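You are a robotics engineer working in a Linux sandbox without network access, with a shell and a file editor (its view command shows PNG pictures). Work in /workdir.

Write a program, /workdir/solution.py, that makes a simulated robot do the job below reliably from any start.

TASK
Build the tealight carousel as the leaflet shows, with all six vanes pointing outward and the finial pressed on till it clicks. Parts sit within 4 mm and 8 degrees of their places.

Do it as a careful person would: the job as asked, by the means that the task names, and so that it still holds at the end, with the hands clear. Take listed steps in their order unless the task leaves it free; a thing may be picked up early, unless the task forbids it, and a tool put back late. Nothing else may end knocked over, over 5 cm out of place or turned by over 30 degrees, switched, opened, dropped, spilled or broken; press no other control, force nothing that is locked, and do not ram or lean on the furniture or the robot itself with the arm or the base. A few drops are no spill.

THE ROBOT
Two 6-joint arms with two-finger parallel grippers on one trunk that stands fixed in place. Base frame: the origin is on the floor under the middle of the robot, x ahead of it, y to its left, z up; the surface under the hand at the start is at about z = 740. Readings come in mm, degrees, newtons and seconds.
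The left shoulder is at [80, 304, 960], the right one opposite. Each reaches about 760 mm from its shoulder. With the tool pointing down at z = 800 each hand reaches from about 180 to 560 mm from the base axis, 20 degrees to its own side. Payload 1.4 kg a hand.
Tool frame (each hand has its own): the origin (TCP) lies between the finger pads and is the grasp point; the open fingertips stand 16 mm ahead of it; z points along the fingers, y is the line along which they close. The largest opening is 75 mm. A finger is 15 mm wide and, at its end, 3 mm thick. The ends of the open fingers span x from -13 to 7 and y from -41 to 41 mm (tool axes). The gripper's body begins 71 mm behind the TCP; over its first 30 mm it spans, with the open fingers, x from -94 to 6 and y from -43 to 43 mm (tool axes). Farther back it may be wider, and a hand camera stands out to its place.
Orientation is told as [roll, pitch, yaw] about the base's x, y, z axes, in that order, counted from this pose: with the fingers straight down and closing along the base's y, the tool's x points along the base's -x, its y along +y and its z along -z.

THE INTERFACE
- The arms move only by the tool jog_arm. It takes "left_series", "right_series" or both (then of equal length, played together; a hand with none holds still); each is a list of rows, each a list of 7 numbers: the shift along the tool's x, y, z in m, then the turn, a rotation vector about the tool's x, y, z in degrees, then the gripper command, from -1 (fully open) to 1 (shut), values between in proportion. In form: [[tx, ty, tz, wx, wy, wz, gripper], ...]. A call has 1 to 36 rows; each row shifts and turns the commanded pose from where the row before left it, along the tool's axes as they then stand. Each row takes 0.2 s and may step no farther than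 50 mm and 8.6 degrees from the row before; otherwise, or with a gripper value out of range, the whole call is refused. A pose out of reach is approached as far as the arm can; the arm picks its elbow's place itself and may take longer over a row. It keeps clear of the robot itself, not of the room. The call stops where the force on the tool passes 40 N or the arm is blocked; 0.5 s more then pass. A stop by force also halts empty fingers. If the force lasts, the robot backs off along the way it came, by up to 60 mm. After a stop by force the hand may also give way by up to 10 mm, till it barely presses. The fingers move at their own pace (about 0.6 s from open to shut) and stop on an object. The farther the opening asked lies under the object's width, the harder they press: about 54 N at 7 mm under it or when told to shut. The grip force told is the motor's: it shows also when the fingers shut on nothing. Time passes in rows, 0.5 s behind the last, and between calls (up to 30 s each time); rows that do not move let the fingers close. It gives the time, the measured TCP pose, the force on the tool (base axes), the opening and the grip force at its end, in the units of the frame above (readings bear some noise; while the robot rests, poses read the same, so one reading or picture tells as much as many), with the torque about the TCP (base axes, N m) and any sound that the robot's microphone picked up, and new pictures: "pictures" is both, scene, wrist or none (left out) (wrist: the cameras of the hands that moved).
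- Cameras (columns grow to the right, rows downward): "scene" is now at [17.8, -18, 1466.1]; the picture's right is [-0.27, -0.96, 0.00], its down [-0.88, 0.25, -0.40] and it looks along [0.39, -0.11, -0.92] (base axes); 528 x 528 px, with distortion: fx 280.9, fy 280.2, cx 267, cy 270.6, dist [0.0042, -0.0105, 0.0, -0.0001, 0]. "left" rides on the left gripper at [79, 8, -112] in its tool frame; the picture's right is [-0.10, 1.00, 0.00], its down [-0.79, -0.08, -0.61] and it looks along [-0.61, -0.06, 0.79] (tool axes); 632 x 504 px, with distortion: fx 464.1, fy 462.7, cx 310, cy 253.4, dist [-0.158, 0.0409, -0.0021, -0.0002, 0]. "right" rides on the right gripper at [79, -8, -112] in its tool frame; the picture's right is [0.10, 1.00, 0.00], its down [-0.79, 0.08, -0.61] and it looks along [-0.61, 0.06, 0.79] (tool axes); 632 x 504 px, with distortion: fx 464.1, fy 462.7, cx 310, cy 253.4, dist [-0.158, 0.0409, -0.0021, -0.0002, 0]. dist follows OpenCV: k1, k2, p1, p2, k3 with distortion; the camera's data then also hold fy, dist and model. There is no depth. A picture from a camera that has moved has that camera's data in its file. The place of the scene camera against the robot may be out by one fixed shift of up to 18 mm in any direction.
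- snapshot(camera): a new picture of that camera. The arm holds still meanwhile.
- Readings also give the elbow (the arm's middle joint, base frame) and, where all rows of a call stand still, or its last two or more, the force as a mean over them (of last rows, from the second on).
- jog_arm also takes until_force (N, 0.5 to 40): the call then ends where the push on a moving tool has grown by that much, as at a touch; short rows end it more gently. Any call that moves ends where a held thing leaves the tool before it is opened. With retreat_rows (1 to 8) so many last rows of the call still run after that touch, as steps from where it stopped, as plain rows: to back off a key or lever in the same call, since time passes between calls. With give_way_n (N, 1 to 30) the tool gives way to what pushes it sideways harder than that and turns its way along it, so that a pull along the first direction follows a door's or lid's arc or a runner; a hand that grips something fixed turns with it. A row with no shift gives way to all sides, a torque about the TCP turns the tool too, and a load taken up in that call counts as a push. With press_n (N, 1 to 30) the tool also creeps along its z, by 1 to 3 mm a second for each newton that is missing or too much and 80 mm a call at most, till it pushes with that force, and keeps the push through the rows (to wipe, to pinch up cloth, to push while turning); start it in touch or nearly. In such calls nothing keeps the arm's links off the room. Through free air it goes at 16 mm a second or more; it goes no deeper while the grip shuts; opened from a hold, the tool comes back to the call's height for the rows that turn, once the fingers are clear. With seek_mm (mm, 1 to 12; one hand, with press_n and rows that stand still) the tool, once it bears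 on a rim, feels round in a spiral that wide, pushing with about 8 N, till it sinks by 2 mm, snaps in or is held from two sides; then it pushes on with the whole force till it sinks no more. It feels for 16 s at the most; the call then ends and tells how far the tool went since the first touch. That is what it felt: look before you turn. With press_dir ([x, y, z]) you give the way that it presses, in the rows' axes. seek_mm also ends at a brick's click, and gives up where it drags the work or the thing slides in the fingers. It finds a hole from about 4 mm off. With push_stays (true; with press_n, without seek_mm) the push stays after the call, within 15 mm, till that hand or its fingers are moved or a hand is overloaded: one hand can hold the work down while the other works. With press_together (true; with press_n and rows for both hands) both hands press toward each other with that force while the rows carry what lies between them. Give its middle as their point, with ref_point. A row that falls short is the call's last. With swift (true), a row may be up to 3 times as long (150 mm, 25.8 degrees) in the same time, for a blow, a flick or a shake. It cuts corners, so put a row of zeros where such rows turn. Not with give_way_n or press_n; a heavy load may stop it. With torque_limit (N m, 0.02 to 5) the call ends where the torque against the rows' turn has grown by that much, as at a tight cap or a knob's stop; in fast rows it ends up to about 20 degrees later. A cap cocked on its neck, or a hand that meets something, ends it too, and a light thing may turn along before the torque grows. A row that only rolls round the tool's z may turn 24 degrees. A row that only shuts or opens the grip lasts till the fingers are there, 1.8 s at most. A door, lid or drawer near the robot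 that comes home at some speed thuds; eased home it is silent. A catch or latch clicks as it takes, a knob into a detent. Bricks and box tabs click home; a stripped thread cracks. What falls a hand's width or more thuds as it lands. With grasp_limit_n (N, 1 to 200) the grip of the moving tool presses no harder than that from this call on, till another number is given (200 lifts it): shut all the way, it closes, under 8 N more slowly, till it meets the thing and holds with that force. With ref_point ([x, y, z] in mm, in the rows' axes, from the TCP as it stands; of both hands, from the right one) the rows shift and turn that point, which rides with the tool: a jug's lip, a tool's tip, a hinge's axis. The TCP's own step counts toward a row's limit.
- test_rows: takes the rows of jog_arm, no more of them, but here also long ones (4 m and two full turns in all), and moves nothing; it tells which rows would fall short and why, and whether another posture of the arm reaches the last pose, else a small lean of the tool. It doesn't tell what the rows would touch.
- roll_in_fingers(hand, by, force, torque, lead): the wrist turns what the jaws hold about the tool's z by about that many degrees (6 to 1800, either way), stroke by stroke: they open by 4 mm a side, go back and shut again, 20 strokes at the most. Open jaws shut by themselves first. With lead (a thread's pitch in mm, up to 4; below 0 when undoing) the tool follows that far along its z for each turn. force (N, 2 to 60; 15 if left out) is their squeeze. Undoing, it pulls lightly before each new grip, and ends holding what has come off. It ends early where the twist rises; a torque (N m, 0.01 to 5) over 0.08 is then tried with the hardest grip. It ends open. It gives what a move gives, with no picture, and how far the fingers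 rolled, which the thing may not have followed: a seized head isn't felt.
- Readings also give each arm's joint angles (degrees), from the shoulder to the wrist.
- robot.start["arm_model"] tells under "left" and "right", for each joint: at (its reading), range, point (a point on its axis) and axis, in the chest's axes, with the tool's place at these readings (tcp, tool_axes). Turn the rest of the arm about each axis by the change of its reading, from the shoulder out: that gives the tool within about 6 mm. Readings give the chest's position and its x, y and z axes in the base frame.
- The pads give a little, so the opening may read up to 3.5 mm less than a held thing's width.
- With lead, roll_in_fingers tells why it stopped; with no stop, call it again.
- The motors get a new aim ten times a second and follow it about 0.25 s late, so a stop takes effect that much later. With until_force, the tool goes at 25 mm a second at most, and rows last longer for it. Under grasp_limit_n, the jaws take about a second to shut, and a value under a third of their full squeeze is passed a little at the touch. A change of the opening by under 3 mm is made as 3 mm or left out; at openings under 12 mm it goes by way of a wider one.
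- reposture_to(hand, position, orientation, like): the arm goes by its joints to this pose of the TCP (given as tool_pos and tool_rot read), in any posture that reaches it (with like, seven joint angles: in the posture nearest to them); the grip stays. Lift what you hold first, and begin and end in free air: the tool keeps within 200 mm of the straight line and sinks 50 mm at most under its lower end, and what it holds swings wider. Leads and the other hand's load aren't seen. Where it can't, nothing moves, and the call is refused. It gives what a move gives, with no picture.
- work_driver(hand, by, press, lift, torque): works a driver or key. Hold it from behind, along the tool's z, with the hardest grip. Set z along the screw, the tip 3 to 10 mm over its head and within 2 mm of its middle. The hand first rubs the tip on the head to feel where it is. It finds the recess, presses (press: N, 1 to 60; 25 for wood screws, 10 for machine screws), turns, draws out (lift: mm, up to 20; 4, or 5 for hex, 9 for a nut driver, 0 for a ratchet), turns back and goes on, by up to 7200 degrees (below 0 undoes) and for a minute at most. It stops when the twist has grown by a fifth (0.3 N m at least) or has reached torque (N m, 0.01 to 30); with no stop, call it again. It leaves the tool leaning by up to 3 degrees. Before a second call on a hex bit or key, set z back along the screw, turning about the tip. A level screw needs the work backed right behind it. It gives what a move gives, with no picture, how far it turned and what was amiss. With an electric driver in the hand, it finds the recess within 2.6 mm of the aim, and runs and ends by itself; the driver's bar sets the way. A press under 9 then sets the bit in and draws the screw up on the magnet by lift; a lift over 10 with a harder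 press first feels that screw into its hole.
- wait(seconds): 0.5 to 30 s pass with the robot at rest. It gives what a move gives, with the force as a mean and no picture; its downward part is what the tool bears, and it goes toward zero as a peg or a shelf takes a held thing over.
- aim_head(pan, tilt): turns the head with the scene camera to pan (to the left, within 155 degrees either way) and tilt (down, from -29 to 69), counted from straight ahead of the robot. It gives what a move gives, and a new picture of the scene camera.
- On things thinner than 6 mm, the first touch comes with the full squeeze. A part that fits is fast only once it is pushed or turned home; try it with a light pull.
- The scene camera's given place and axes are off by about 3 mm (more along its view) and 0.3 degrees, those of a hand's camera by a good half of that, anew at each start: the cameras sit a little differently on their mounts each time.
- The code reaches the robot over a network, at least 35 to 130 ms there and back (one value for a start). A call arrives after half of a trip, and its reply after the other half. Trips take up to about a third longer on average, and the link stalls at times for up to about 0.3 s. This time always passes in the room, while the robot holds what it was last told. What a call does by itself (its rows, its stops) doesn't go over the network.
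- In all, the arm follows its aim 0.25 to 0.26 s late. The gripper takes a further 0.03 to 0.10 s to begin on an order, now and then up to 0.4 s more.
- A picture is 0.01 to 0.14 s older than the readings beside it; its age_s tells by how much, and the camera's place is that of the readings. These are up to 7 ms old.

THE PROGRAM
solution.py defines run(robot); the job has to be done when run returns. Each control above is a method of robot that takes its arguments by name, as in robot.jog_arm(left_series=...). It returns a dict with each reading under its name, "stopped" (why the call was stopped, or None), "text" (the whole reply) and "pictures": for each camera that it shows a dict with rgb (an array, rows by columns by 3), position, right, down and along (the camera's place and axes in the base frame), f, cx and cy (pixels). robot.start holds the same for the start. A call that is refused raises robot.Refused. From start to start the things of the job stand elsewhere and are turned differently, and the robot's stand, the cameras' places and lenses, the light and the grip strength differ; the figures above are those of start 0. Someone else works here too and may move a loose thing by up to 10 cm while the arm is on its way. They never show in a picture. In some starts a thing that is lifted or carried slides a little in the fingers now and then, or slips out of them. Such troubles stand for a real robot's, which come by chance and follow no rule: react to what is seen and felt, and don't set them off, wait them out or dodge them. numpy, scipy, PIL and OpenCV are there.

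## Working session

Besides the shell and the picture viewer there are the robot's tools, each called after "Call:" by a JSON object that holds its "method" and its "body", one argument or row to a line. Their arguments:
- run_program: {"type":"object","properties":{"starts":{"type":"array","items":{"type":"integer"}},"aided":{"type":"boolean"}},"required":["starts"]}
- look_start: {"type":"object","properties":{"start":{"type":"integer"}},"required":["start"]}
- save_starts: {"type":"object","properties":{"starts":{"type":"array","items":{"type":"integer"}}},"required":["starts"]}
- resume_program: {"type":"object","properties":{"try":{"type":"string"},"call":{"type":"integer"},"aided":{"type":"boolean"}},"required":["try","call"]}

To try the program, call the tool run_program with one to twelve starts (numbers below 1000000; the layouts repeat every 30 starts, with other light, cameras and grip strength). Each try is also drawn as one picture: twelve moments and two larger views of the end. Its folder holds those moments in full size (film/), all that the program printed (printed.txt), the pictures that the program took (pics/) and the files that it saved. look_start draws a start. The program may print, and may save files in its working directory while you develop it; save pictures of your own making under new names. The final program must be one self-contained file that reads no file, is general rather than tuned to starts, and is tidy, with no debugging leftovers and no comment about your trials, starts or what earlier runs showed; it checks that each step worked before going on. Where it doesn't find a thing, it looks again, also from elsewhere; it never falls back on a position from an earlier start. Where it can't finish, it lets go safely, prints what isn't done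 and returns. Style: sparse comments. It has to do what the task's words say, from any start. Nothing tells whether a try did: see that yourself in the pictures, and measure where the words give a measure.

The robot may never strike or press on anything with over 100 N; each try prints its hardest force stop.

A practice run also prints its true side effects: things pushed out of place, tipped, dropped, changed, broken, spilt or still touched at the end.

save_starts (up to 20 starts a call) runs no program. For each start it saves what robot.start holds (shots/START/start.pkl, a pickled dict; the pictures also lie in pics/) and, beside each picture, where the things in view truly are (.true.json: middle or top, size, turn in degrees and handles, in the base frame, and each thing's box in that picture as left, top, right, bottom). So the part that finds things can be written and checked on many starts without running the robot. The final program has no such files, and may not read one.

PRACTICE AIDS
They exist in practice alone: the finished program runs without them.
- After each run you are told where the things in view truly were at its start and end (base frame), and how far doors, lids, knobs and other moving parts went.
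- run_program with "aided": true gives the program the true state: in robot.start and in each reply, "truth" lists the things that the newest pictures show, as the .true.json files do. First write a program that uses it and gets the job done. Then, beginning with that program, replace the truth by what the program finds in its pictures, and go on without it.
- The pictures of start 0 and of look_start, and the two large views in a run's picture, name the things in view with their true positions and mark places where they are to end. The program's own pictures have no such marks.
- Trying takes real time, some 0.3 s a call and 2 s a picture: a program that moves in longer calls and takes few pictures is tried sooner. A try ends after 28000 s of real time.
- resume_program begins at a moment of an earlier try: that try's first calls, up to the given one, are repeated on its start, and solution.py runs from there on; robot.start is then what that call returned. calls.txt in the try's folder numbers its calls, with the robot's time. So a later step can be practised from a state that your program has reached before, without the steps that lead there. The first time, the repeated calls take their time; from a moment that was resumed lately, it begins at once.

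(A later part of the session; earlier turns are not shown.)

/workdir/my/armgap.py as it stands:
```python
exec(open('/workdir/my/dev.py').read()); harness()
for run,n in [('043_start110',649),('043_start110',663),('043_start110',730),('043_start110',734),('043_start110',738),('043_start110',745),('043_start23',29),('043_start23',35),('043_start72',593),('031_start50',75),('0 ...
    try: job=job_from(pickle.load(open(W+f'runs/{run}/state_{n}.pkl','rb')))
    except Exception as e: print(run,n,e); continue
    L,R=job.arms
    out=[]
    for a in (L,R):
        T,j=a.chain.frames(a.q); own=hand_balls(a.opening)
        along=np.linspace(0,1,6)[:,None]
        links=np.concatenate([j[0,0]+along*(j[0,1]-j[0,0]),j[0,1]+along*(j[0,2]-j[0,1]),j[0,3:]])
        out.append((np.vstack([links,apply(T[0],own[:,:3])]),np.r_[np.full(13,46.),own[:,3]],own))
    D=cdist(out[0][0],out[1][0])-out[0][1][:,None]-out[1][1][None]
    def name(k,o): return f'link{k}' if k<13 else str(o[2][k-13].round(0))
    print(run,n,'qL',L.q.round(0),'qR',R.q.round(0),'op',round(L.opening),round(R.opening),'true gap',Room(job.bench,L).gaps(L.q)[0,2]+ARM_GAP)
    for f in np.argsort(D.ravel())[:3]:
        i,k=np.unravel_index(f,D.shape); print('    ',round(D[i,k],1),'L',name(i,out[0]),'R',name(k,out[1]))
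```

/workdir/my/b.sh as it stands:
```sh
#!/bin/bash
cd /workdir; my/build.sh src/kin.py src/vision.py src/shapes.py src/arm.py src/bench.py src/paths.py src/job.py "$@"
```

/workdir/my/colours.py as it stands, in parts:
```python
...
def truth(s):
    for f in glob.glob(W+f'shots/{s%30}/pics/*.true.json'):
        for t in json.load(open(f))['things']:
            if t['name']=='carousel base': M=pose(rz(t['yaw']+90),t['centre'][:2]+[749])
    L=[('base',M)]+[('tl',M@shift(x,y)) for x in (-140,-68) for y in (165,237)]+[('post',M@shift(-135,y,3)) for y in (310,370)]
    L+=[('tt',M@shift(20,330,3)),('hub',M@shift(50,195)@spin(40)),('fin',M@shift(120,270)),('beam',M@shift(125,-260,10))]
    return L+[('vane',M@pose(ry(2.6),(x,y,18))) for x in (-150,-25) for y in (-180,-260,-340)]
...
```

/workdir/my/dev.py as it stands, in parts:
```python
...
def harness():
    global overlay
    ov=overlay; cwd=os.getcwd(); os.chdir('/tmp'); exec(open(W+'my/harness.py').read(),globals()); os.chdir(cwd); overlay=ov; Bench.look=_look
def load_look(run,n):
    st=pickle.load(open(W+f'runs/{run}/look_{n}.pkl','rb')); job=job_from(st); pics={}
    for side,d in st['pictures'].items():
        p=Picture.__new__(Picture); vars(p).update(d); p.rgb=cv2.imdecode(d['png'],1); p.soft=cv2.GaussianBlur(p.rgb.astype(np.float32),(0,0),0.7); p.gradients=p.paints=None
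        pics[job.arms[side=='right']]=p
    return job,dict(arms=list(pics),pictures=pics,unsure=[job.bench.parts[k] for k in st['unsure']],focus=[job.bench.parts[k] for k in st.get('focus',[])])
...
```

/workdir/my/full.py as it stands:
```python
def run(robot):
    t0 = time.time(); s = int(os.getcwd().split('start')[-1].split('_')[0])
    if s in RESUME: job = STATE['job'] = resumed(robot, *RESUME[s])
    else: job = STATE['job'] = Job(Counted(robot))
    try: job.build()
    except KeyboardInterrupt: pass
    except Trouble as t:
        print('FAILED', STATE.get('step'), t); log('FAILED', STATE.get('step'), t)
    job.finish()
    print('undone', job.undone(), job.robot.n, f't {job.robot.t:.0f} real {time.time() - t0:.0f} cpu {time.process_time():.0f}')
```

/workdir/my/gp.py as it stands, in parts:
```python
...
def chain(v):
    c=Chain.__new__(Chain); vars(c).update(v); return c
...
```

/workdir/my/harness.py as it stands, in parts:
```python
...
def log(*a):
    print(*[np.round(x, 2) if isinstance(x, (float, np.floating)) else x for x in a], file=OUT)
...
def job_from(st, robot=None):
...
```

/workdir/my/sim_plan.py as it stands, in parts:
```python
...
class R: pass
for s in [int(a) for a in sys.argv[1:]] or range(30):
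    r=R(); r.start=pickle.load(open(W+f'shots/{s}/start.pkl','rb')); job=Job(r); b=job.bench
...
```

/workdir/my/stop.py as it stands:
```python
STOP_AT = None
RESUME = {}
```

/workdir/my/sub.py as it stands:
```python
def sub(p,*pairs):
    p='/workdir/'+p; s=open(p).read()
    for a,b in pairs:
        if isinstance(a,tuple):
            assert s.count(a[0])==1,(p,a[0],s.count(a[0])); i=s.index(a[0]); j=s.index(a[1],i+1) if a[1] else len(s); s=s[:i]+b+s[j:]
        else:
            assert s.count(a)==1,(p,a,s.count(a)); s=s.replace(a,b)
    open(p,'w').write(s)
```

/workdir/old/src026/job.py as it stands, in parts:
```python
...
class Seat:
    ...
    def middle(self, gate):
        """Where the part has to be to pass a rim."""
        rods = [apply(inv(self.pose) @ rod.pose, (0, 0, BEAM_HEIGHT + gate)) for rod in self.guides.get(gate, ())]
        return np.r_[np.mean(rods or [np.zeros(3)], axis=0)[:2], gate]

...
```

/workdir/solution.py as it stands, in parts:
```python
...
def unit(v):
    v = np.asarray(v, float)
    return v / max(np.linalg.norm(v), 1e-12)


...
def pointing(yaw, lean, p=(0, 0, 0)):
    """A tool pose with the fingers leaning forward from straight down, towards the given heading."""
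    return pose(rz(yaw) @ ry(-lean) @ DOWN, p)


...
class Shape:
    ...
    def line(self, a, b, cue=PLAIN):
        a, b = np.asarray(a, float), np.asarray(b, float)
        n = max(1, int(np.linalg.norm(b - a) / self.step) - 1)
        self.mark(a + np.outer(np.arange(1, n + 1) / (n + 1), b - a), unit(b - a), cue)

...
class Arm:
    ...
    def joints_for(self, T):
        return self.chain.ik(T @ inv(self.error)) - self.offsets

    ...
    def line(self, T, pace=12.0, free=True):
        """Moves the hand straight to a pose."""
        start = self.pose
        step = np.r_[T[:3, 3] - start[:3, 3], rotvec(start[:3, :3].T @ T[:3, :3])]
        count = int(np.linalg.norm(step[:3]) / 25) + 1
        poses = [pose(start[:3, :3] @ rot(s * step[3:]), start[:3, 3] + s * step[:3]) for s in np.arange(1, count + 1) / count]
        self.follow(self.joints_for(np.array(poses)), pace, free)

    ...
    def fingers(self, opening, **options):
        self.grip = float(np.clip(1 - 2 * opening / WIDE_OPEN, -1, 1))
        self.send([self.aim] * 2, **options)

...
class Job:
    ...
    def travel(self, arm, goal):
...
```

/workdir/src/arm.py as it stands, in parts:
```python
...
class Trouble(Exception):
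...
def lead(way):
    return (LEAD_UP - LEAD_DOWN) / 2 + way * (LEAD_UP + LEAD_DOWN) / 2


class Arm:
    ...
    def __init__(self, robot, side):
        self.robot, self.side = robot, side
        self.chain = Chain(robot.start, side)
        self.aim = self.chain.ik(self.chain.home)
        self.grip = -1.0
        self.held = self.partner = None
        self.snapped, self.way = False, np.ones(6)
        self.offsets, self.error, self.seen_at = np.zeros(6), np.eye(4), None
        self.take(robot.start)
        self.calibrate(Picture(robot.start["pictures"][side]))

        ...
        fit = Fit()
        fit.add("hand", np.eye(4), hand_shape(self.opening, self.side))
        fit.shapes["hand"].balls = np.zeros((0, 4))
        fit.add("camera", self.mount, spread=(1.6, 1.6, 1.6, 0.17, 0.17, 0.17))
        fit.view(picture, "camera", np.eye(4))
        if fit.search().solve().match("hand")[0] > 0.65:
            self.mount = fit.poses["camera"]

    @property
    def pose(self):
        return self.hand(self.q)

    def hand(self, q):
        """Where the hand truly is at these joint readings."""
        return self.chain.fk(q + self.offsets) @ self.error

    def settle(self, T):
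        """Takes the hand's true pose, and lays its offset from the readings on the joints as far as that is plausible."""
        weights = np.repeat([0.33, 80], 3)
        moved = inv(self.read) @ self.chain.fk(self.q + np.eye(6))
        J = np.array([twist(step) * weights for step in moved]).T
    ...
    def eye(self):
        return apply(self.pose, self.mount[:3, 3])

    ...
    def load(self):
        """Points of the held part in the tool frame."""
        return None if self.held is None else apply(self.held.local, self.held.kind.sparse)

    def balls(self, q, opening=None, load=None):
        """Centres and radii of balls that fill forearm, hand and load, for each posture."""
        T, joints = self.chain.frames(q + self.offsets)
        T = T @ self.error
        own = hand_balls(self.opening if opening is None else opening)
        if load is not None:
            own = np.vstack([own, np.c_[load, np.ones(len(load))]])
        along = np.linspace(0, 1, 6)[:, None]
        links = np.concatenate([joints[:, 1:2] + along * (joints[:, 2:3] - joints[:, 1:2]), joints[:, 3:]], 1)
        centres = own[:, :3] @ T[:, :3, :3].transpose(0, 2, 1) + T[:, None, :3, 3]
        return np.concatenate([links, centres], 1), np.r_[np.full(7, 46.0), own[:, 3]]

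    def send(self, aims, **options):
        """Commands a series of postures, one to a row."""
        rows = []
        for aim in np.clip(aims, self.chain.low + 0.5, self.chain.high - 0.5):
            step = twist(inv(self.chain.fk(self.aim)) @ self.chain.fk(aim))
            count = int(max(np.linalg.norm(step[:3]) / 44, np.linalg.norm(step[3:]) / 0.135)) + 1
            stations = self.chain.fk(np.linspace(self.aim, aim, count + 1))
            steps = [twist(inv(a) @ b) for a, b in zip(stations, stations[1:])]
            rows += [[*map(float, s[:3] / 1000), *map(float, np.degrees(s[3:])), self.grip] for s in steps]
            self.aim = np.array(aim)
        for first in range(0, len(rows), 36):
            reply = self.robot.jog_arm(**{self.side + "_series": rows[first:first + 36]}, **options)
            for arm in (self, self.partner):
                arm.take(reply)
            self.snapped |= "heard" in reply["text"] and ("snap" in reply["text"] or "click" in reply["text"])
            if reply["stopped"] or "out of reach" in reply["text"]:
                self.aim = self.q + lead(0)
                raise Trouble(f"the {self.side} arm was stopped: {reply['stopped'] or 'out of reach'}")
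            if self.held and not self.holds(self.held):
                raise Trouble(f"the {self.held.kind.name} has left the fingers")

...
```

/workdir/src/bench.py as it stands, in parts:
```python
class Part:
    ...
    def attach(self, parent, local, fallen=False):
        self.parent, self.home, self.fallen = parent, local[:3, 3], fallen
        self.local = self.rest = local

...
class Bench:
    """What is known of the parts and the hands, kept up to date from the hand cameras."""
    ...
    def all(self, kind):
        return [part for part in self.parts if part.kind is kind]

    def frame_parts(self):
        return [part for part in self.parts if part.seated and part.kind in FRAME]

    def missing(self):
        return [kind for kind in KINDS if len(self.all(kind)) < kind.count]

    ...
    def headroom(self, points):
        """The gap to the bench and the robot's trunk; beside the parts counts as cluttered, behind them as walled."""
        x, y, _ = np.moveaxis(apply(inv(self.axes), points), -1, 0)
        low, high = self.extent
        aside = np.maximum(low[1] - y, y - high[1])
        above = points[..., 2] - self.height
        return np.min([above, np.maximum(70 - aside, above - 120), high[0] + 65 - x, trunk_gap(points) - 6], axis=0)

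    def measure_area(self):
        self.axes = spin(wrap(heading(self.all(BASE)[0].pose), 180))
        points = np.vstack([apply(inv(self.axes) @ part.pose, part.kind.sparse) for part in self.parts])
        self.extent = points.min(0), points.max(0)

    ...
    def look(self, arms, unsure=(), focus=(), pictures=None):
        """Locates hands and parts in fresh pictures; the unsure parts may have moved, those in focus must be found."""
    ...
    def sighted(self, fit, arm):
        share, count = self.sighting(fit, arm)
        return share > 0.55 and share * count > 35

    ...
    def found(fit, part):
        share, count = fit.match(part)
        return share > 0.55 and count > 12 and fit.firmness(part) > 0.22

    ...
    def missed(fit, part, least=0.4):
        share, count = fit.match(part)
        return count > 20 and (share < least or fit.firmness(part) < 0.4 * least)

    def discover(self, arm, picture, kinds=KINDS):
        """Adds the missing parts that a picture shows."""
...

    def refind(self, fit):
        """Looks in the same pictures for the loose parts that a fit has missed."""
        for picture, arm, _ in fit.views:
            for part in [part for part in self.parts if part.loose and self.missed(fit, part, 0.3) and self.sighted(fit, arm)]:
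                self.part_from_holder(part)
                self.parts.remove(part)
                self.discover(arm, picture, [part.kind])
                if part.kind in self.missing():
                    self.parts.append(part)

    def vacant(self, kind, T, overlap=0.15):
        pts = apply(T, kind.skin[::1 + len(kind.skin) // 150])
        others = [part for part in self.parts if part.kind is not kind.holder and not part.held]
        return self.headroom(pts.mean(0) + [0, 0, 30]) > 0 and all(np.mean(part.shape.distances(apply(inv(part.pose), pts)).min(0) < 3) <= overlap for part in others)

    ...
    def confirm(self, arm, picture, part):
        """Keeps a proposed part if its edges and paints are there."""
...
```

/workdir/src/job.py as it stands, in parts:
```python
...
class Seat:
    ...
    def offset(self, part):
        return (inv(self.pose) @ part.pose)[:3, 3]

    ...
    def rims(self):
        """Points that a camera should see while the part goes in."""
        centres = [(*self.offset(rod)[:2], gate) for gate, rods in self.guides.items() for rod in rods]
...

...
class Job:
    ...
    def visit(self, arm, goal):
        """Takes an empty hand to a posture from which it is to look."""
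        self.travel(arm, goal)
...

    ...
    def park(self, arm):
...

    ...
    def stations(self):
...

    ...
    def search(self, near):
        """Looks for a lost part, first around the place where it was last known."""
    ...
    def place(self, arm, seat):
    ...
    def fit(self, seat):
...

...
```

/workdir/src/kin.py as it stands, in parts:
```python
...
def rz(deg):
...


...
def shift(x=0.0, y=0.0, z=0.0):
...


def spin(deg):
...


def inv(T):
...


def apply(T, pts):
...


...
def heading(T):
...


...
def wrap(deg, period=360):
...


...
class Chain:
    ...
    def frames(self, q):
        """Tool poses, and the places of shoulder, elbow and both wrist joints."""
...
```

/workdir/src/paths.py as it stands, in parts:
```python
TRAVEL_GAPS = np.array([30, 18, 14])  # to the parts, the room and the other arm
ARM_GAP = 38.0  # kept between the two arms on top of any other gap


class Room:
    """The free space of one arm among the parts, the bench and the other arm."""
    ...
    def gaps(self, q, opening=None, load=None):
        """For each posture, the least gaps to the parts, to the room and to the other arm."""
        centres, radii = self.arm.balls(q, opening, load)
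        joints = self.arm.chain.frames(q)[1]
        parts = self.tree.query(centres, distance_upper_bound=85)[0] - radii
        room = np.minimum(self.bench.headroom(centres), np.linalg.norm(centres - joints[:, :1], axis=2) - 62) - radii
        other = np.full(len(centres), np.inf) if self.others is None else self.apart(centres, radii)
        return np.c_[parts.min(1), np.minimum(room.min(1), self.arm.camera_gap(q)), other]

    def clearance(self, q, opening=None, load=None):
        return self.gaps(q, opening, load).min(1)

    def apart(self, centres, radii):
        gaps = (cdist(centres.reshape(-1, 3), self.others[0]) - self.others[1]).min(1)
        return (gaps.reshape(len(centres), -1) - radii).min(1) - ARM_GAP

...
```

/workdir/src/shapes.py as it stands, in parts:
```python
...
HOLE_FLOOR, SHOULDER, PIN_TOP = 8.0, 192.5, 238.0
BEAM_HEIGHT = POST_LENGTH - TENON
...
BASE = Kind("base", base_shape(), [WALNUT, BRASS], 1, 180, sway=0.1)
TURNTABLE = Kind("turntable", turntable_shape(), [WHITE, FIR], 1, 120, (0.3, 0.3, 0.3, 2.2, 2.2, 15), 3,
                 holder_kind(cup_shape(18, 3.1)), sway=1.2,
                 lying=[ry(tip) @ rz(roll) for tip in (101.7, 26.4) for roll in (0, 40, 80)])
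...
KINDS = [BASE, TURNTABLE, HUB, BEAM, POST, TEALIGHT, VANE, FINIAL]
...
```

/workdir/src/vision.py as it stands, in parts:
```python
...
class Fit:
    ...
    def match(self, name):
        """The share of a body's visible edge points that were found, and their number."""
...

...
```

```bash
cd /workdir; cat > my/rod.py <<'E'
exec(open('/workdir/my/dev.py').read()); harness()
import re
for run in sys.argv[1:]:
    print(run); on=False; rows=[]; last=None
    for l in open(W+f'runs/{run}/out.txt'):
        if l.startswith('STEP'): on='beam' in l
        m=re.match(r'  look (\d+)',l)
        if m:
            if rows and rows[-1][2] is None: rows[-1][2]=int(m[1])
            last=int(m[1])
        m=re.match(r'\s+(poised|seen) 38.5',l)
        if on and m: rows.append([m[1],last,None])
    for what,n,nxt in rows[:int(os.environ.get('N',16))]:
        job=job_from(pickle.load(open(W+f'runs/{run}/look_{nxt}.pkl','rb'))); b=job.bench
        base=b.all(BASE)[0]; S=inv(shift(*base.pose[:3,3]))
        rod=apply(S@b.all(TURNTABLE)[0].pose,(0,0,SHOULDER))
        l=[x for x in open(W+f'runs/{run}/out.txt').read().split(f'  look {n} ')[1].split('\n')[1:2]][0]
        o=np.array(re.search(r'off \[(.*?)\]',l)[1].split(),float); o=base.pose[:3,:3]@o
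        print(f'{what:7}',n,'beam',o.round(1),'rod',rod[:2].round(1),'rod-beam',(rod[:2]-o[:2]).round(1))
E
python3 my/rod.py 043_start65 043_start110 043_start28 043_start57
```

```text
043_start65
poised  280 beam [-0.6  0.4 45. ] rod [-0.6  0.7] rod-beam [0.1 0.4]
seen    283 beam [ 6.2  2.9 38.7] rod [6.4 2.1] rod-beam [ 0.1 -0.7]
poised  286 beam [-0.7  1.3 43.2] rod [ 0.1 -0.1] rod-beam [ 0.8 -1.4]
seen    289 beam [ 1.7  2.  38.5] rod [1.9 0.9] rod-beam [ 0.2 -1.1]
poised  294 beam [ 0.2  1.6 45.2] rod [-0.3  0.8] rod-beam [-0.4 -0.9]
seen    297 beam [ 6.2  1.7 38.5] rod [5.2 2.4] rod-beam [-1.   0.7]
poised  300 beam [ 0.3  0.8 44.9] rod [-0.6  0.5] rod-beam [-0.9 -0.2]
seen    303 beam [ 3.9  3.7 38.3] rod [5.1 5.5] rod-beam [1.2 1.8]
poised  307 beam [-0.1  0.3 44.7] rod [-1.1  1.4] rod-beam [-1.1  1.1]
seen    310 beam [ 2.9  0.9 38.4] rod [2.7 1.3] rod-beam [-0.2  0.5]
poised  313 beam [-1.1  1.1 44.6] rod [-0.5  0.4] rod-beam [ 0.6 -0.7]
seen    316 beam [ 3.3  1.9 38.5] rod [2.6 1.5] rod-beam [-0.7 -0.4]
poised  319 beam [-0.4  1.  45.2] rod [-0.6  0.5] rod-beam [-0.2 -0.6]
seen    322 beam [ 2.5  1.2 38.4] rod [3.9 0.6] rod-beam [ 1.3 -0.6]
poised  325 beam [-1.2  0.7 44. ] rod [-0.2 -0.1] rod-beam [ 1.  -0.8]
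seen    328 beam [ 5.5  3.7 38.7] rod [4.5 2.4] rod-beam [-1.  -1.2]
043_start110
poised  285 beam [-0.5  2.1 42.6] rod [0.5 0.3] rod-beam [ 1.  -1.8]
seen    288 beam [ 1.8  2.6 38.4] rod [2.7 0.9] rod-beam [ 0.9 -1.7]
poised  292 beam [-0.7  2.6 44.4] rod [0.5 0.4] rod-beam [ 1.2 -2.1]
seen    295 beam [ 5.1  3.8 38.5] rod [6.3 2.3] rod-beam [ 1.2 -1.4]
poised  299 beam [ 0.5  1.  43.9] rod [-1.   3.3] rod-beam [-1.6  2.3]
seen    302 beam [ 2.9  3.  38.4] rod [2.7 2.7] rod-beam [-0.2 -0.3]
poised  305 beam [-1.7  1.9 44.6] rod [-1.4  1.9] rod-beam [0.3 0. ]
seen    308 beam [ 3.3  2.6 38.3] rod [2.6 3.2] rod-beam [-0.6  0.6]
poised  311 beam [-0.8  2.6 45.1] rod [0.7 0.2] rod-beam [ 1.4 -2.4]
seen    314 beam [ 3.3  2.7 38.5] rod [3.4 1.9] rod-beam [ 0.1 -0.8]
poised  318 beam [-0.3  1.9 45.5] rod [0.6 0.4] rod-beam [ 0.9 -1.5]
seen    321 beam [ 4.5  3.4 38.8] rod [5.9 1.3] rod-beam [ 1.3 -2.1]
poised  325 beam [-1.1  1.5 43.6] rod [0.5 0.6] rod-beam [ 1.5 -0.9]
seen    328 beam [-0.6  1.6 34.7] rod [0.5 0.6] rod-beam [ 1.1 -0.9]
043_start28
poised  327 beam [-0.8  1.1 44.8] rod [-0.7  0.3] rod-beam [ 0.  -0.8]
seen    330 beam [ 6.9  1.8 38.2] rod [5.7 2.3] rod-beam [-1.1  0.5]
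poised  333 beam [-1.6  1.6 44.8] rod [ 0.4 -0.4] rod-beam [ 2.1 -2. ]
seen    336 beam [ 3.7  2.2 38.2] rod [5.3 0.4] rod-beam [ 1.6 -1.8]
poised  339 beam [-0.9  0.7 43.8] rod [-0.2  0.5] rod-beam [ 0.7 -0.1]
seen    342 beam [ 2.8  1.4 38.1] rod [2.7 0.8] rod-beam [-0.1 -0.6]
poised  345 beam [-0.4 -0.7 43.5] rod [ 0.4 -0.3] rod-beam [0.8 0.4]
seen    348 beam [ 2.7  2.1 38.2] rod [3.4 0.2] rod-beam [ 0.7 -2. ]
poised  353 beam [-1.7  0.4 43.9] rod [ 0.3 -0.1] rod-beam [ 2.  -0.5]
seen    356 beam [ 3.5  1.7 38.2] rod [4.4 0.6] rod-beam [ 0.9 -1.1]
poised  360 beam [-0.9  1.  45.4] rod [0.1 0.1] rod-beam [ 1.  -0.9]
seen    363 beam [-0.4  0.8 36.3] rod [0.2 0.1] rod-beam [ 0.5 -0.7]
043_start57
poised  278 beam [-0.2  1.5 44.6] rod [0.5 0.1] rod-beam [ 0.7 -1.4]
seen    281 beam [ 2.9  1.5 37.7] rod [2.6 1.6] rod-beam [-0.3  0.1]
poised  284 beam [-0.8  0.7 45.2] rod [ 0.1 -0.2] rod-beam [ 0.9 -0.9]
seen    287 beam [ 4.   1.5 37.9] rod [2.7 1.7] rod-beam [-1.4  0.1]
poised  290 beam [-0.7  1.6 44. ] rod [ 0.5 -0. ] rod-beam [ 1.3 -1.7]
seen    293 beam [ 2.9  2.  37.7] rod [2.4 1.5] rod-beam [-0.4 -0.5]
poised  296 beam [-0.8  0.7 45.4] rod [-0.3  1. ] rod-beam [0.5 0.3]
seen    299 beam [ 4.3  2.5 37.7] rod [4.9 1.1] rod-beam [ 0.6 -1.4]
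poised  302 beam [-0.1  2.3 44.6] rod [-0.3  1.9] rod-beam [-0.1 -0.4]
seen    305 beam [ 7.5  1.4 37.7] rod [7.2 0.7] rod-beam [-0.4 -0.7]
poised  310 beam [-0.   1.6 46.6] rod [0.3 0.3] rod-beam [ 0.3 -1.3]
seen    313 beam [ 4.3  2.  37.9] rod [4.2 1.7] rod-beam [-0.1 -0.3]
poised  316 beam [-0.8  0.6 44.8] rod [0.4 0.1] rod-beam [ 1.1 -0.5]
seen    319 beam [ 2.3  0.7 37.6] rod [2.5 1.6] rod-beam [0.1 0.9]
poised  322 beam [-0.4  1.2 44.9] rod [-0.6 -0. ] rod-beam [-0.2 -1.2]
seen    325 beam [ 4.5  2.6 37.9] rod [4.2 2.3] rod-beam [-0.4 -0.3]
```

```bash
cd /workdir; cat > my/p1.py <<'E'
exec(open('/workdir/my/sub.py').read())
sub('src/arm.py',
('''        along = np.linspace(0, 1, 6)[:, None]
        links = np.concatenate([joints[:, 1:2] + along * (joints[:, 2:3] - joints[:, 1:2]), joints[:, 3:]], 1)
        centres = own[:, :3] @ T[:, :3, :3].transpose(0, 2, 1) + T[:, None, :3, 3]
        return np.concatenate([links, centres], 1), np.r_[np.full(7, 46.0), own[:, 3]]''',
'''        links = [np.linspace(joints[:, k], joints[:, k + 1], 5, endpoint=False, axis=1) for k in (0, 1)]
        centres = own[:, :3] @ T[:, :3, :3].transpose(0, 2, 1) + T[:, None, :3, 3]
        return np.concatenate([*links, joints[:, 2:], centres], 1), np.r_[np.full(12, 46.0), own[:, 3]]'''),
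('"""Centres and radii of balls that fill forearm, hand and load, for each posture."""','"""Centres and radii of balls that fill arm, hand and load, for each posture; five make up the upper arm."""'),
('''        self.snapped, self.way = False, np.ones(6)
''','''        self.snapped, self.way, self.berth = False, np.ones(6), 19.0
'''),
('''                self.aim = self.q + lead(0)
                raise Trouble(f"the {self.side} arm was stopped''','''                self.aim = self.q + lead(0)
                self.berth += 10 * ("the other arm" in reply["text"])
                raise Trouble(f"the {self.side} arm was stopped'''))
sub('src/paths.py',
('ARM_GAP = 38.0  # kept between the two arms on top of any other gap\n',''),
('''        joints = self.arm.chain.frames(q)[1]
        parts = self.tree.query(centres, distance_upper_bound=85)[0] - radii
        room = np.minimum(self.bench.headroom(centres), np.linalg.norm(centres - joints[:, :1], axis=2) - 62) - radii
        other = np.full(len(centres), np.inf) if self.others is None else self.apart(centres, radii)
''','''        other = np.full(len(centres), np.inf) if self.others is None else self.apart(centres, radii)
        shoulder, centres, radii = centres[:, :1], centres[:, 5:], radii[5:]
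        parts = self.tree.query(centres, distance_upper_bound=85)[0] - radii
        room = np.minimum(self.bench.headroom(centres), np.linalg.norm(centres - shoulder, axis=2) - 62) - radii
'''),
('''        gaps = (cdist(centres.reshape(-1, 3), self.others[0]) - self.others[1]).min(1)
        return (gaps.reshape(len(centres), -1) - radii).min(1) - ARM_GAP''',
'''        """The gap to the other arm, beyond the berth that the robot itself insists on."""
        gaps = (cdist(centres.reshape(-1, 3), self.others[0]) - 1.15 * self.others[1]).min(1)
        return (gaps.reshape(len(centres), -1) - 1.15 * radii).min(1) - self.arm.berth - self.arm.partner.berth'''))
sub('src/bench.py',
('''    def frame_parts(self):''','''    @property
    def base(self):
        return self.all(BASE)[0]

    def frame_parts(self):'''),
('self.axes = spin(wrap(heading(self.all(BASE)[0].pose), 180))','self.axes = spin(wrap(heading(self.base.pose), 180))'),
(('    def refind(self, fit):','    def vacant('),'''    def refind(self, fit):
        """Looks in the same pictures for the loose parts that a fit has missed, within a hand's reach of their places."""
        for picture, arm, _ in fit.views:
            for part in [part for part in self.parts if part.loose and self.missed(fit, part, 0.3)]:
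                if self.sighted(fit, arm) and fit.match(part)[1] > 0.15 * len(part.kind.sparse):
                    self.parts.remove(part)
                    self.discover(arm, picture, [part.kind], part.pose[:3, 3])
                    if part.kind in self.missing():
                        self.parts.append(part)

'''))
E
python3 - <<'E'
exec(open('/workdir/my/dev.py').read())
print([(k.name,len(k.sparse)) for k in KINDS])
E
grep -n "def sub" -A14 my/sub.py
```

```text
[('base', 1213), ('turntable', 317), ('hub', 228), ('beam', 138), ('post', 110), ('tealight', 63), ('vane', 86), ('finial', 37)]
1:def sub(p,*pairs):
2-    p='/workdir/'+p; s=open(p).read()
3-    for a,b in pairs:
4-        if isinstance(a,tuple):
5-            assert s.count(a[0])==1,(p,a[0],s.count(a[0])); i=s.index(a[0]); j=s.index(a[1],i+1) if a[1] else len(s); s=s[:i]+b+s[j:]
6-        else:
7-            assert s.count(a)==1,(p,a,s.count(a)); s=s.replace(a,b)
8-    open(p,'w').write(s)
```

```bash
cd /workdir; python3 - <<'E'
s=open('my/p1.py').read()
s=s[:s.index("(('    def refind(self, fit):'")]
s+='''('def discover(self, arm, picture, kinds=KINDS):\\n        """Adds the missing parts that a picture shows."""',
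 'def discover(self, arm, picture, kinds=KINDS, near=None):\\n        """Adds the missing parts that a picture shows, anywhere or near a place."""'),
("""                if kind in self.missing() and self.vacant(kind, part.pose):
                    self.confirm(arm, picture, part)""",
"""                if kind in self.missing() and self.vacant(kind, part.pose):
                    if near is None or math.dist(near, part.pose[:3, 3]) < 140:
                        self.confirm(arm, picture, part)"""),
("self.discover(arm, picture, [part.kind])","self.discover(arm, picture, [part.kind], part.pose[:3, 3])"),
("    def vacant(",\'\'\'    def refind_base(self, arm, picture):
        """Looks for the base as for a new part, and shifts it there with all that stands on it; tells if it could."""
        base, known = self.base, self.parts
        self.parts = [part for part in known if part is not base and not part.seated]
        self.look([arm], pictures={arm: picture})
        self.discover(arm, picture, [BASE])
        found, self.parts = self.all(BASE), known
        for T in (part.pose for part in found):
            turn = wrap(heading(T) - heading(base.pose), 180)
            base.attach(None, shift(*(T - base.pose)[:2, 3]) @ base.pose @ spin(turn))
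        return bool(found)

    def vacant(\'\'\'))
sub('src/job.py',
("""        self.depth, self.middles = max(gates, default=0), {gate: np.array([0, 0, gate]) for gate in gates}
""","""        self.depth, self.middles = max(gates, default=0), {gate: np.array([0, 0, gate]) for gate in gates}
"""),
(('    def gauge(self, part):','    def rims(self):'),\'\'\'    def middle(self, gate):
        """Where the rim at a height is just now."""
        tips = [apply(inv(self.pose) @ rod.pose, (0, 0, BEAM_HEIGHT + gate)) for rod in self.guides.get(gate, ())]
        return np.r_[np.mean(tips, axis=0)[:2] if tips else (0, 0), gate]

    def gauge(self, part):
        """Notes where the part has to be to pass each rim; rods that it already sits on don't count, as it drags them."""
        for gate, rods in self.guides.items():
            if all(self.offset(part)[2] > top + 2 for top in self.guides if self.guides[top] == rods):
                self.middles[gate] = self.middle(gate)

\'\'\'),
("""        self.spots, self.shunned, self.doubted, self.unseen = [], [], [], []
""","""        self.spots, self.shunned, self.unseen, self.doubted = [], [], [], None
"""),
("""    def review(self, parts):""",\'\'\'    def find_base(self):
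        """Looks for the base from above, as someone may have shifted it."""
        bench = self.bench
        for arm, goal in self.stations():
            if not arm.held:
                self.park(arm.partner)
                self.visit(arm, goal)
                fit = bench.look([arm], [bench.base])
                if bench.found(fit, bench.base) and fit.match(bench.base)[1] > 100:
                    return
                if bench.refind_base(arm, fit.views[0][0]):
                    return
        raise Trouble("not found again: base")

    def review(self, parts):\'\'\'),
("""        fit = self.bench.look([arm], focus=[part])
        self.bench.refind(fit)
""","""        fit = self.bench.look([arm], focus=[part])
        self.expect(fit, self.bench.base, 0.2)
        self.bench.refind(fit)
"""),
("""    def check(self, arm, part):""",\'\'\'    def expect(self, fit, part, least=0.4):
        if self.bench.missed(fit, part, least):
            self.doubted = part
            raise Trouble(f"the {part.kind.name} is not where it was")

    def check(self, arm, part):\'\'\'),
("""        if seat.parent and self.bench.missed(fit, seat.parent):
            self.doubted = [seat.parent]
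            raise Trouble(f"the {seat.parent.kind.name} is not where it was")
""","""        self.expect(fit, self.bench.base, 0.2)
        if seat.parent:
            self.expect(fit, seat.parent)
"""),
("""        doubted, self.doubted = self.doubted, []
        if doubted:
            self.review(doubted)
""","""        if self.doubted is self.bench.base:
            self.find_base()
        elif self.doubted:
            self.review([self.doubted])
        self.doubted = None
"""),
("""        part, taps, plunge, arm.snapped = arm.held, 0, 3.5, False
""","""        part, plunge, arm.snapped = arm.held, 3.5, False
        misses = {gate: [] for gate in seat.gates}
"""),
("""            if taps > 6 + 3 * len(seat.gates):
                raise Trouble(f"the {part.kind.name} doesn't go in")
            gate = ahead[0]
""","""            gate = ahead[0]
            if len(misses[gate]) > 11:
                raise Trouble(f"the {part.kind.name} doesn't go in")
"""),
("""            aim = seat.middles[gate] + rz(137 * taps) @ [0.6 * (taps > len(seat.gates)), 0, 0]
""","""            aim = seat.middles[gate] + groping(misses[gate])
"""),
("""            taps, plunge = taps + 1, min(plunge + 1.5, 7) if seat.offset(part)[2] > gate + 0.7 else max(plunge - 0.5, 3.5)
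""","""            miss = seat.offset(part) - seat.middle(gate)
            misses[gate].append(miss)
            plunge = min(plunge + 1.5, 7) if miss[2] > 0.7 else max(plunge - 0.5, 3.5)
"""),
("class Seat:",\'\'\'def groping(misses):
    """How far to aim beside a rim's middle after these misses: against their drift, and out along a spiral."""
    aside = np.zeros(3)
    for miss in misses:
        aside = np.clip(aside - 0.35 * np.clip(miss, -2, 2) * [1, 1, 0], -1.6, 1.6)
    return aside + rz(137 * len(misses)) @ [0.35 * math.sqrt(max(len(misses) - 1, 0)), 0, 0]


class Seat:\'\'\'),
("""        base = self.bench.all(BASE)[0].pose
        return base @ shift""","""        base = self.bench.base.pose
        return base @ shift"""),
("heading(self.bench.all(BASE)[0].pose) + 30","heading(self.bench.base.pose) + 30"),
("heading(self.bench.all(TURNTABLE)[0].pose) - heading(self.bench.axes), 120)","heading(self.bench.all(TURNTABLE)[0].pose) - self.bench.facing, 120)"),
("""        bench = self.bench
        base = bench.all(BASE)[0]
""","""        bench, base = self.bench, self.bench.base
"""),
("turns = heading(bench.axes) - heading(base.pose)","turns = bench.facing - heading(base.pose)"))
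sub('src/bench.py',("self.axes = spin(wrap(heading(self.base.pose), 180))","self.axes = spin(self.facing)"),
("    def frame_parts(self):",\'\'\'    @property
    def facing(self):
        """The heading of the base's side that points away from the robot."""
        return wrap(heading(self.base.pose), 180)

    def frame_parts(self):\'\'\'))
sub('my/harness.py',("job.doubted = []","job.doubted = None"),("a.way = np.ones(6);","a.way = np.ones(6); a.berth = 19.0;"))
'''
open('my/p1.py','w').write(s)
E
python3 my/p1.py && grep -n "all(BASE)" src/*.py; sed -i 's/+ARM_GAP)/)/' my/armgap.py; python3 my/armgap.py | grep "true gap"; cat > my/fitgap3.py <<'E'
exec(open('/workdir/my/dev.py').read()); harness()
job=job_from(pickle.load(open(W+'runs/043_start23/state_29.pkl','rb')))
for a in job.arms: a.offsets=np.zeros(6); a.error=np.eye(4); a.held=None; a.opening=75
hit,free=pickle.load(open(W+'my/boundary.pkl','rb')); g=[]
for q in hit:
    job.arms[1].q=q[1]; r=Room.__new__(Room); r.arm=job.arms[0]; c,rad=job.arms[1].balls(q[1]); r.others=(c[0],rad); g.append(r.apart(*job.arms[0].balls(q[0]))[0])
print(np.sort(g)[-12:])
E
python3 my/fitgap3.py
```

```text
src/bench.py:93:        return self.all(BASE)[0]
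src/bench.py:333:        found, self.parts = self.all(BASE), known
src/paths.py:95:        for wanted, weight in [(points, 80)] + [(apply(base.pose, base.kind.sparse[::20]), 20) for base in self.bench.all(BASE)]:
043_start110 649 qL [-76.  51.  57.  40.  71. -31.] qR [-10.  31. 107.  39.  88. -10.] op 75 12 true gap -18.94708644573324
043_start110 663 qL [-76.  51.  57.  40.  71. -31.] qR [-10.  31. 107.  39.  88. -10.] op 75 12 true gap -19.000875600443884
043_start110 730 qL [-76.  51.  57.  40.  70. -31.] qR [-10.  31. 107.  39.  88. -10.] op 75 12 true gap -19.150862185715816
043_start110 734 qL [-76.  51.  57.  40.  71. -31.] qR [-10.  28. 105.  45.  88. -10.] op 75 12 true gap -18.17860906243211
043_start110 738 qL [-76.  51.  57.  40.  70. -31.] qR [-10.  28. 105.  45.  88. -10.] op 75 12 true gap -17.955515239910675
043_start110 745 qL [-76.  51.  57.  40.  71. -31.] qR [-10.  28. 105.  45.  88. -10.] op 75 12 true gap -17.943547492888392
043_start23 29 qL [-70.  32.  90.  30.  59. -39.] qR [20. 51. 63. 48. 90.  1.] op 75 36 true gap 3.495465999345363
043_start23 35 qL [-68.  34.  91.  23.  64. -41.] qR [19. 51. 63. 49. 89. -9.] op 75 36 true gap 6.431300371996095
043_start72 593 qL [-74.  39.  59.  51. 100. -20.] qR [ -6.  29. 104.  36.  89.  -5.] op 75 12 true gap -37.72478013876429
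031_start50 75 qL [-66.  60.  51.  29.  70. -22.] qR [ -7.  59.  57.  65.  92. -96.] op 75 25 true gap -9.089318779836354
028_start80 77 qL [-33.  65.  48.  38. 137.  52.] qR [ 60.  28. 114.  10.  86.  -5.] op 75 37 true gap 12.23128495364572
[-6.29 -4.35 -4.24 -3.91 -3.75 -2.43 -2.29 -1.96 -1.18  3.83  4.64  7.87]
```

```bash
cd /workdir; python3 - <<'E'
exec(open('/workdir/my/sub.py').read())
sub('src/bench.py',("""        for T in (part.pose for part in found):
            turn = wrap(heading(T) - heading(base.pose), 180)
            base.attach(None, shift(*(T - base.pose)[:2, 3]) @ base.pose @ spin(turn))
""","""        if found:
            turn = wrap(heading(found[0].pose) - heading(base.pose), 180)
            base.attach(None, shift(*(found[0].pose - base.pose)[:2, 3]) @ base.pose @ spin(turn))
"""))
sub('src/paths.py',("""        for wanted, weight in [(points, 80)] + [(apply(base.pose, base.kind.sparse[::20]), 20) for base in self.bench.all(BASE)]:
""","""        for wanted, weight in (points, 80), (apply(self.bench.base.pose, BASE.sparse[::20]), 20):
"""))
E
cat > my/t1.py <<'E'
exec(open('/workdir/my/dev.py').read()); harness()
Bench.note=lambda self,p,*a: print('   ',p.kind.name,p.pose[:2,3].round(),np.round(a,2))
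job,k=load_look('043_start23',28); b=job.bench
for arm,pic in k['pictures'].items():
    print(arm.side,b.refind_base(arm,pic),b.base.pose[:3,3],heading(b.base.pose),len(b.parts))
fit=b.look(**k); print(fit.match(b.base))
E
python3 my/t1.py
cat > my/sim_moved.py <<'E'
src=open('/workdir/my/sim_plan.py').read()
src=src.replace("for s in [int(a) for a in sys.argv[1:]] or range(30):","for s,dx,dy in [(s,dx,dy) for s in (23,9,20) for dx,dy in ((-78,-39),(-95,0),(-60,40),(50,0),(90,0),(60,-40),(60,40))]:")
src=src.replace("base=b.all(BASE)[0];","base=b.all(BASE)[0]; base.attach(None,shift(dx,dy)@base.pose);")
exec(src)
E
python3 my/sim_moved.py
```

```text
right False [ 468.5  -202.22  748.23] -0.17909848362349912 17
    base [ 402. -213.] [  0.12 456.     0.07   0.56   0.98   0.  ]
    base [ 408. -206.] [  0.14 460.     0.12   0.56   0.98   0.  ]
    base [ 413. -210.] [  0.09 498.     0.05   0.54   0.98   0.  ]
    base [ 397. -193.] [  0.09 495.     0.07   0.48   0.99   0.  ]
left False [ 468.5  -202.22  748.23] -0.17909848362349912 17
(np.float64(0.04903225806451613), np.int64(775))
23 [ 391 -237] tr10 tr10 tr10 tr10 tr50 pr20 pr30 br22(sw20 d8 y-28 m22 0.5s) hr25 vr25 vr20 vr20 vr15 vr25 vr25 fr45
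23 [ 374 -198] tr10 tr10 tr10 tr10 tl45 pr20 pr30 br15(sw-15 d6 y29 m15 0.4s) hr25 vr20 vr20 vr20 vr25 vr20 vr20 fr45
23 [ 409 -158] tr10 tr10 tr10 tr10 tl40 pr20 pl25 br18(sw-15 d8 y28 m18 0.4s) hr25 vr20 vr20 vr20 vr25 vr25 vr25 fr45
23 [ 519 -198] tr20 tr25 tr10 tr10 tr50 pr20 pr30 br22(sw20 d8 y-28 m15 0.5s) hr35 v:-- v:-- v:-- vr35 vr35 vr35 fr45
23 [ 559 -198] tr35 tr35 tr10 tr10 tr50 pr20 pr30 br25(sw25 d10 y-20 m22 0.2s) hr40 v:-- v:-- v:-- vr40 vr40 vr40 fr45
23 [ 529 -238] tr25 tr25 tr10 tr10 tr50 pr20 pr30 br22(sw20 d8 y-28 m16 0.5s) hr35 v:-- v:-- v:-- vr40 vr40 vr40 fr45
23 [ 529 -158] tr25 tr30 tr10 tr10 tr50 pr20 pr30 br25(sw25 d10 y-30 m19 0.4s) hr35 v:-- v:-- v:-- vr40 vr40 vr40 fr45
9 [ 439 -226] tr10 tr10 tr10 tr20 tr55 pr30 pl40 br25(sw-25 d10 y30 m28 0.3s) hr35 vr30 vr25 vr25 vr20 vr25 vr25 f:--
9 [ 422 -187] tr10 tr10 tr10 tr20 tl50 pr30 pl30 br25(sw-25 d10 y30 m26 0.2s) hr35 vr25 vr25 vr25 vr25 vr25 vr25 f:--
9 [ 457 -147] tr10 tr15 tr10 tr20 tl45 pr30 pl30 br25(sw-25 d10 y30 m22 0.2s) hr35 vr30 vr30 vr30 vr30 vr30 vr30 f:--
9 [ 567 -187] tr30 tr35 tr10 tr20 tr55 pr30 pr40 br27(sw25 d10 y-28 m16 0.2s) hr40 vr40 vr40 vr40 vr40 vr40 vr40 f:--
9 [ 607 -187] tr40 tr40 tr10 tr20 tr55 pr35 pr40 b:-- h:-- v:-- v:-- v:-- v:-- v:-- v:-- f:--
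9 [ 577 -227] tr35 tr35 tr10 tr20 tr55 pr30 pr40 br27(sw-25 d10 y18 m10 0.3s) hr40 v:-- v:-- v:-- v:-- v:-- v:-- f:--
9 [ 577 -147] tr35 tr40 tr10 tr20 tr55 pr30 pr40 b:-- hr40 v:-- v:-- v:-- v:-- v:-- v:-- f:--
20 [ 333 -215] tr10 tr0 tr5 tr10 tr45 pr20 pr30 br5(sw-5 d4 y28 m6 0.5s) hr25 v:-- vr10 vr10 vr15 vr20 vr20 fr40
20 [ 316 -176] tr10 tr25 tr0 tr10 tl35 pr20 pl15 br20(sw0 d4 y23 m7 0.4s) hr25 vr10 vr10 vr10 vr20 vr20 vr20 fr40
20 [ 351 -136] tr10 tr25 tr10 tr10 tl30 pr20 pl15 br20(sw0 d4 y23 m8 0.3s) hr25 vr10 vr10 vr10 vr25 vr25 vr20 fr40
20 [ 461 -176] tr15 tr25 tr10 tr10 tr45 pr20 pr30 br15(sw15 d6 y-29 m15 0.6s) hr30 v:-- v:-- v:-- vr30 vr30 vr30 fr40
20 [ 501 -176] tr35 tr35 tr10 tr10 tr45 pr20 pr30 br20(sw20 d8 y-29 m20 0.5s) hr30 v:-- v:-- v:-- vr35 vr35 vr35 fr40
20 [ 471 -216] tr20 tr25 tr10 tr10 tr45 pr20 pr30 br15(sw15 d6 y-29 m15 0.6s) hr30 v:-- v:-- v:-- vr30 vr30 vr30 fr40
20 [ 471 -136] tr20 tr25 tr10 tr10 tl45 pr20 pr30 br15(sw15 d6 y-29 m14 0.5s) hr30 v:-- v:-- v:-- vr30 vr30 vr30 fr40
```

```bash
cd /workdir; cat > my/shove.py <<'E'
SHOVE = {0: (80, 0), 1: (-80, 0), 2: (55, -25), 3: (90, 20)}
_survey = Job.survey
def shoved_survey(job):
    _survey(job)
    s = int(os.getcwd().split('start')[-1].split('_')[0])
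    if s not in SHOVE: return
    arm, b = job.arms[1], job.bench; d = np.array([*SHOVE[s], 0.0]); u = unit(d)
    c = b.base.pose[:3, 3]; lean = 15 if d[0] > 0 else 35
    def at(t, z): return pointing(10, lean, c + u * t + [0, 0, z]) @ shift(z=-16)
    edge = -95 / abs(u[0]); gap = 18 if d[0] > 0 else 30
    job.park(arm.partner); arm.fingers(20)
    job.travel(arm, arm.joints_for(at(edge - gap, 90))); b.look([arm])
    arm.line(at(edge - gap, 30)); b.look([arm]); arm.line(at(edge - gap, 11), pace=5)
    arm.line(at(edge - (5 if d[0] > 0 else 12) + np.linalg.norm(d), 11), pace=4, free=False)
    arm.line(shift(z=100) @ shift(*-u * 10) @ arm.pose); job.park(arm)
    log('SHOVED', job.robot.truth.get('carousel base'))
Job.survey = shoved_survey
E
my/b.sh my/harness.py my/stop.py my/shove.py my/full.py; python3 -c "import ast;ast.parse(open('/workdir/solution.py').read())"; mkdir -p old/src045; cp src/*.py old/src045/
```

```text
(no output)
```

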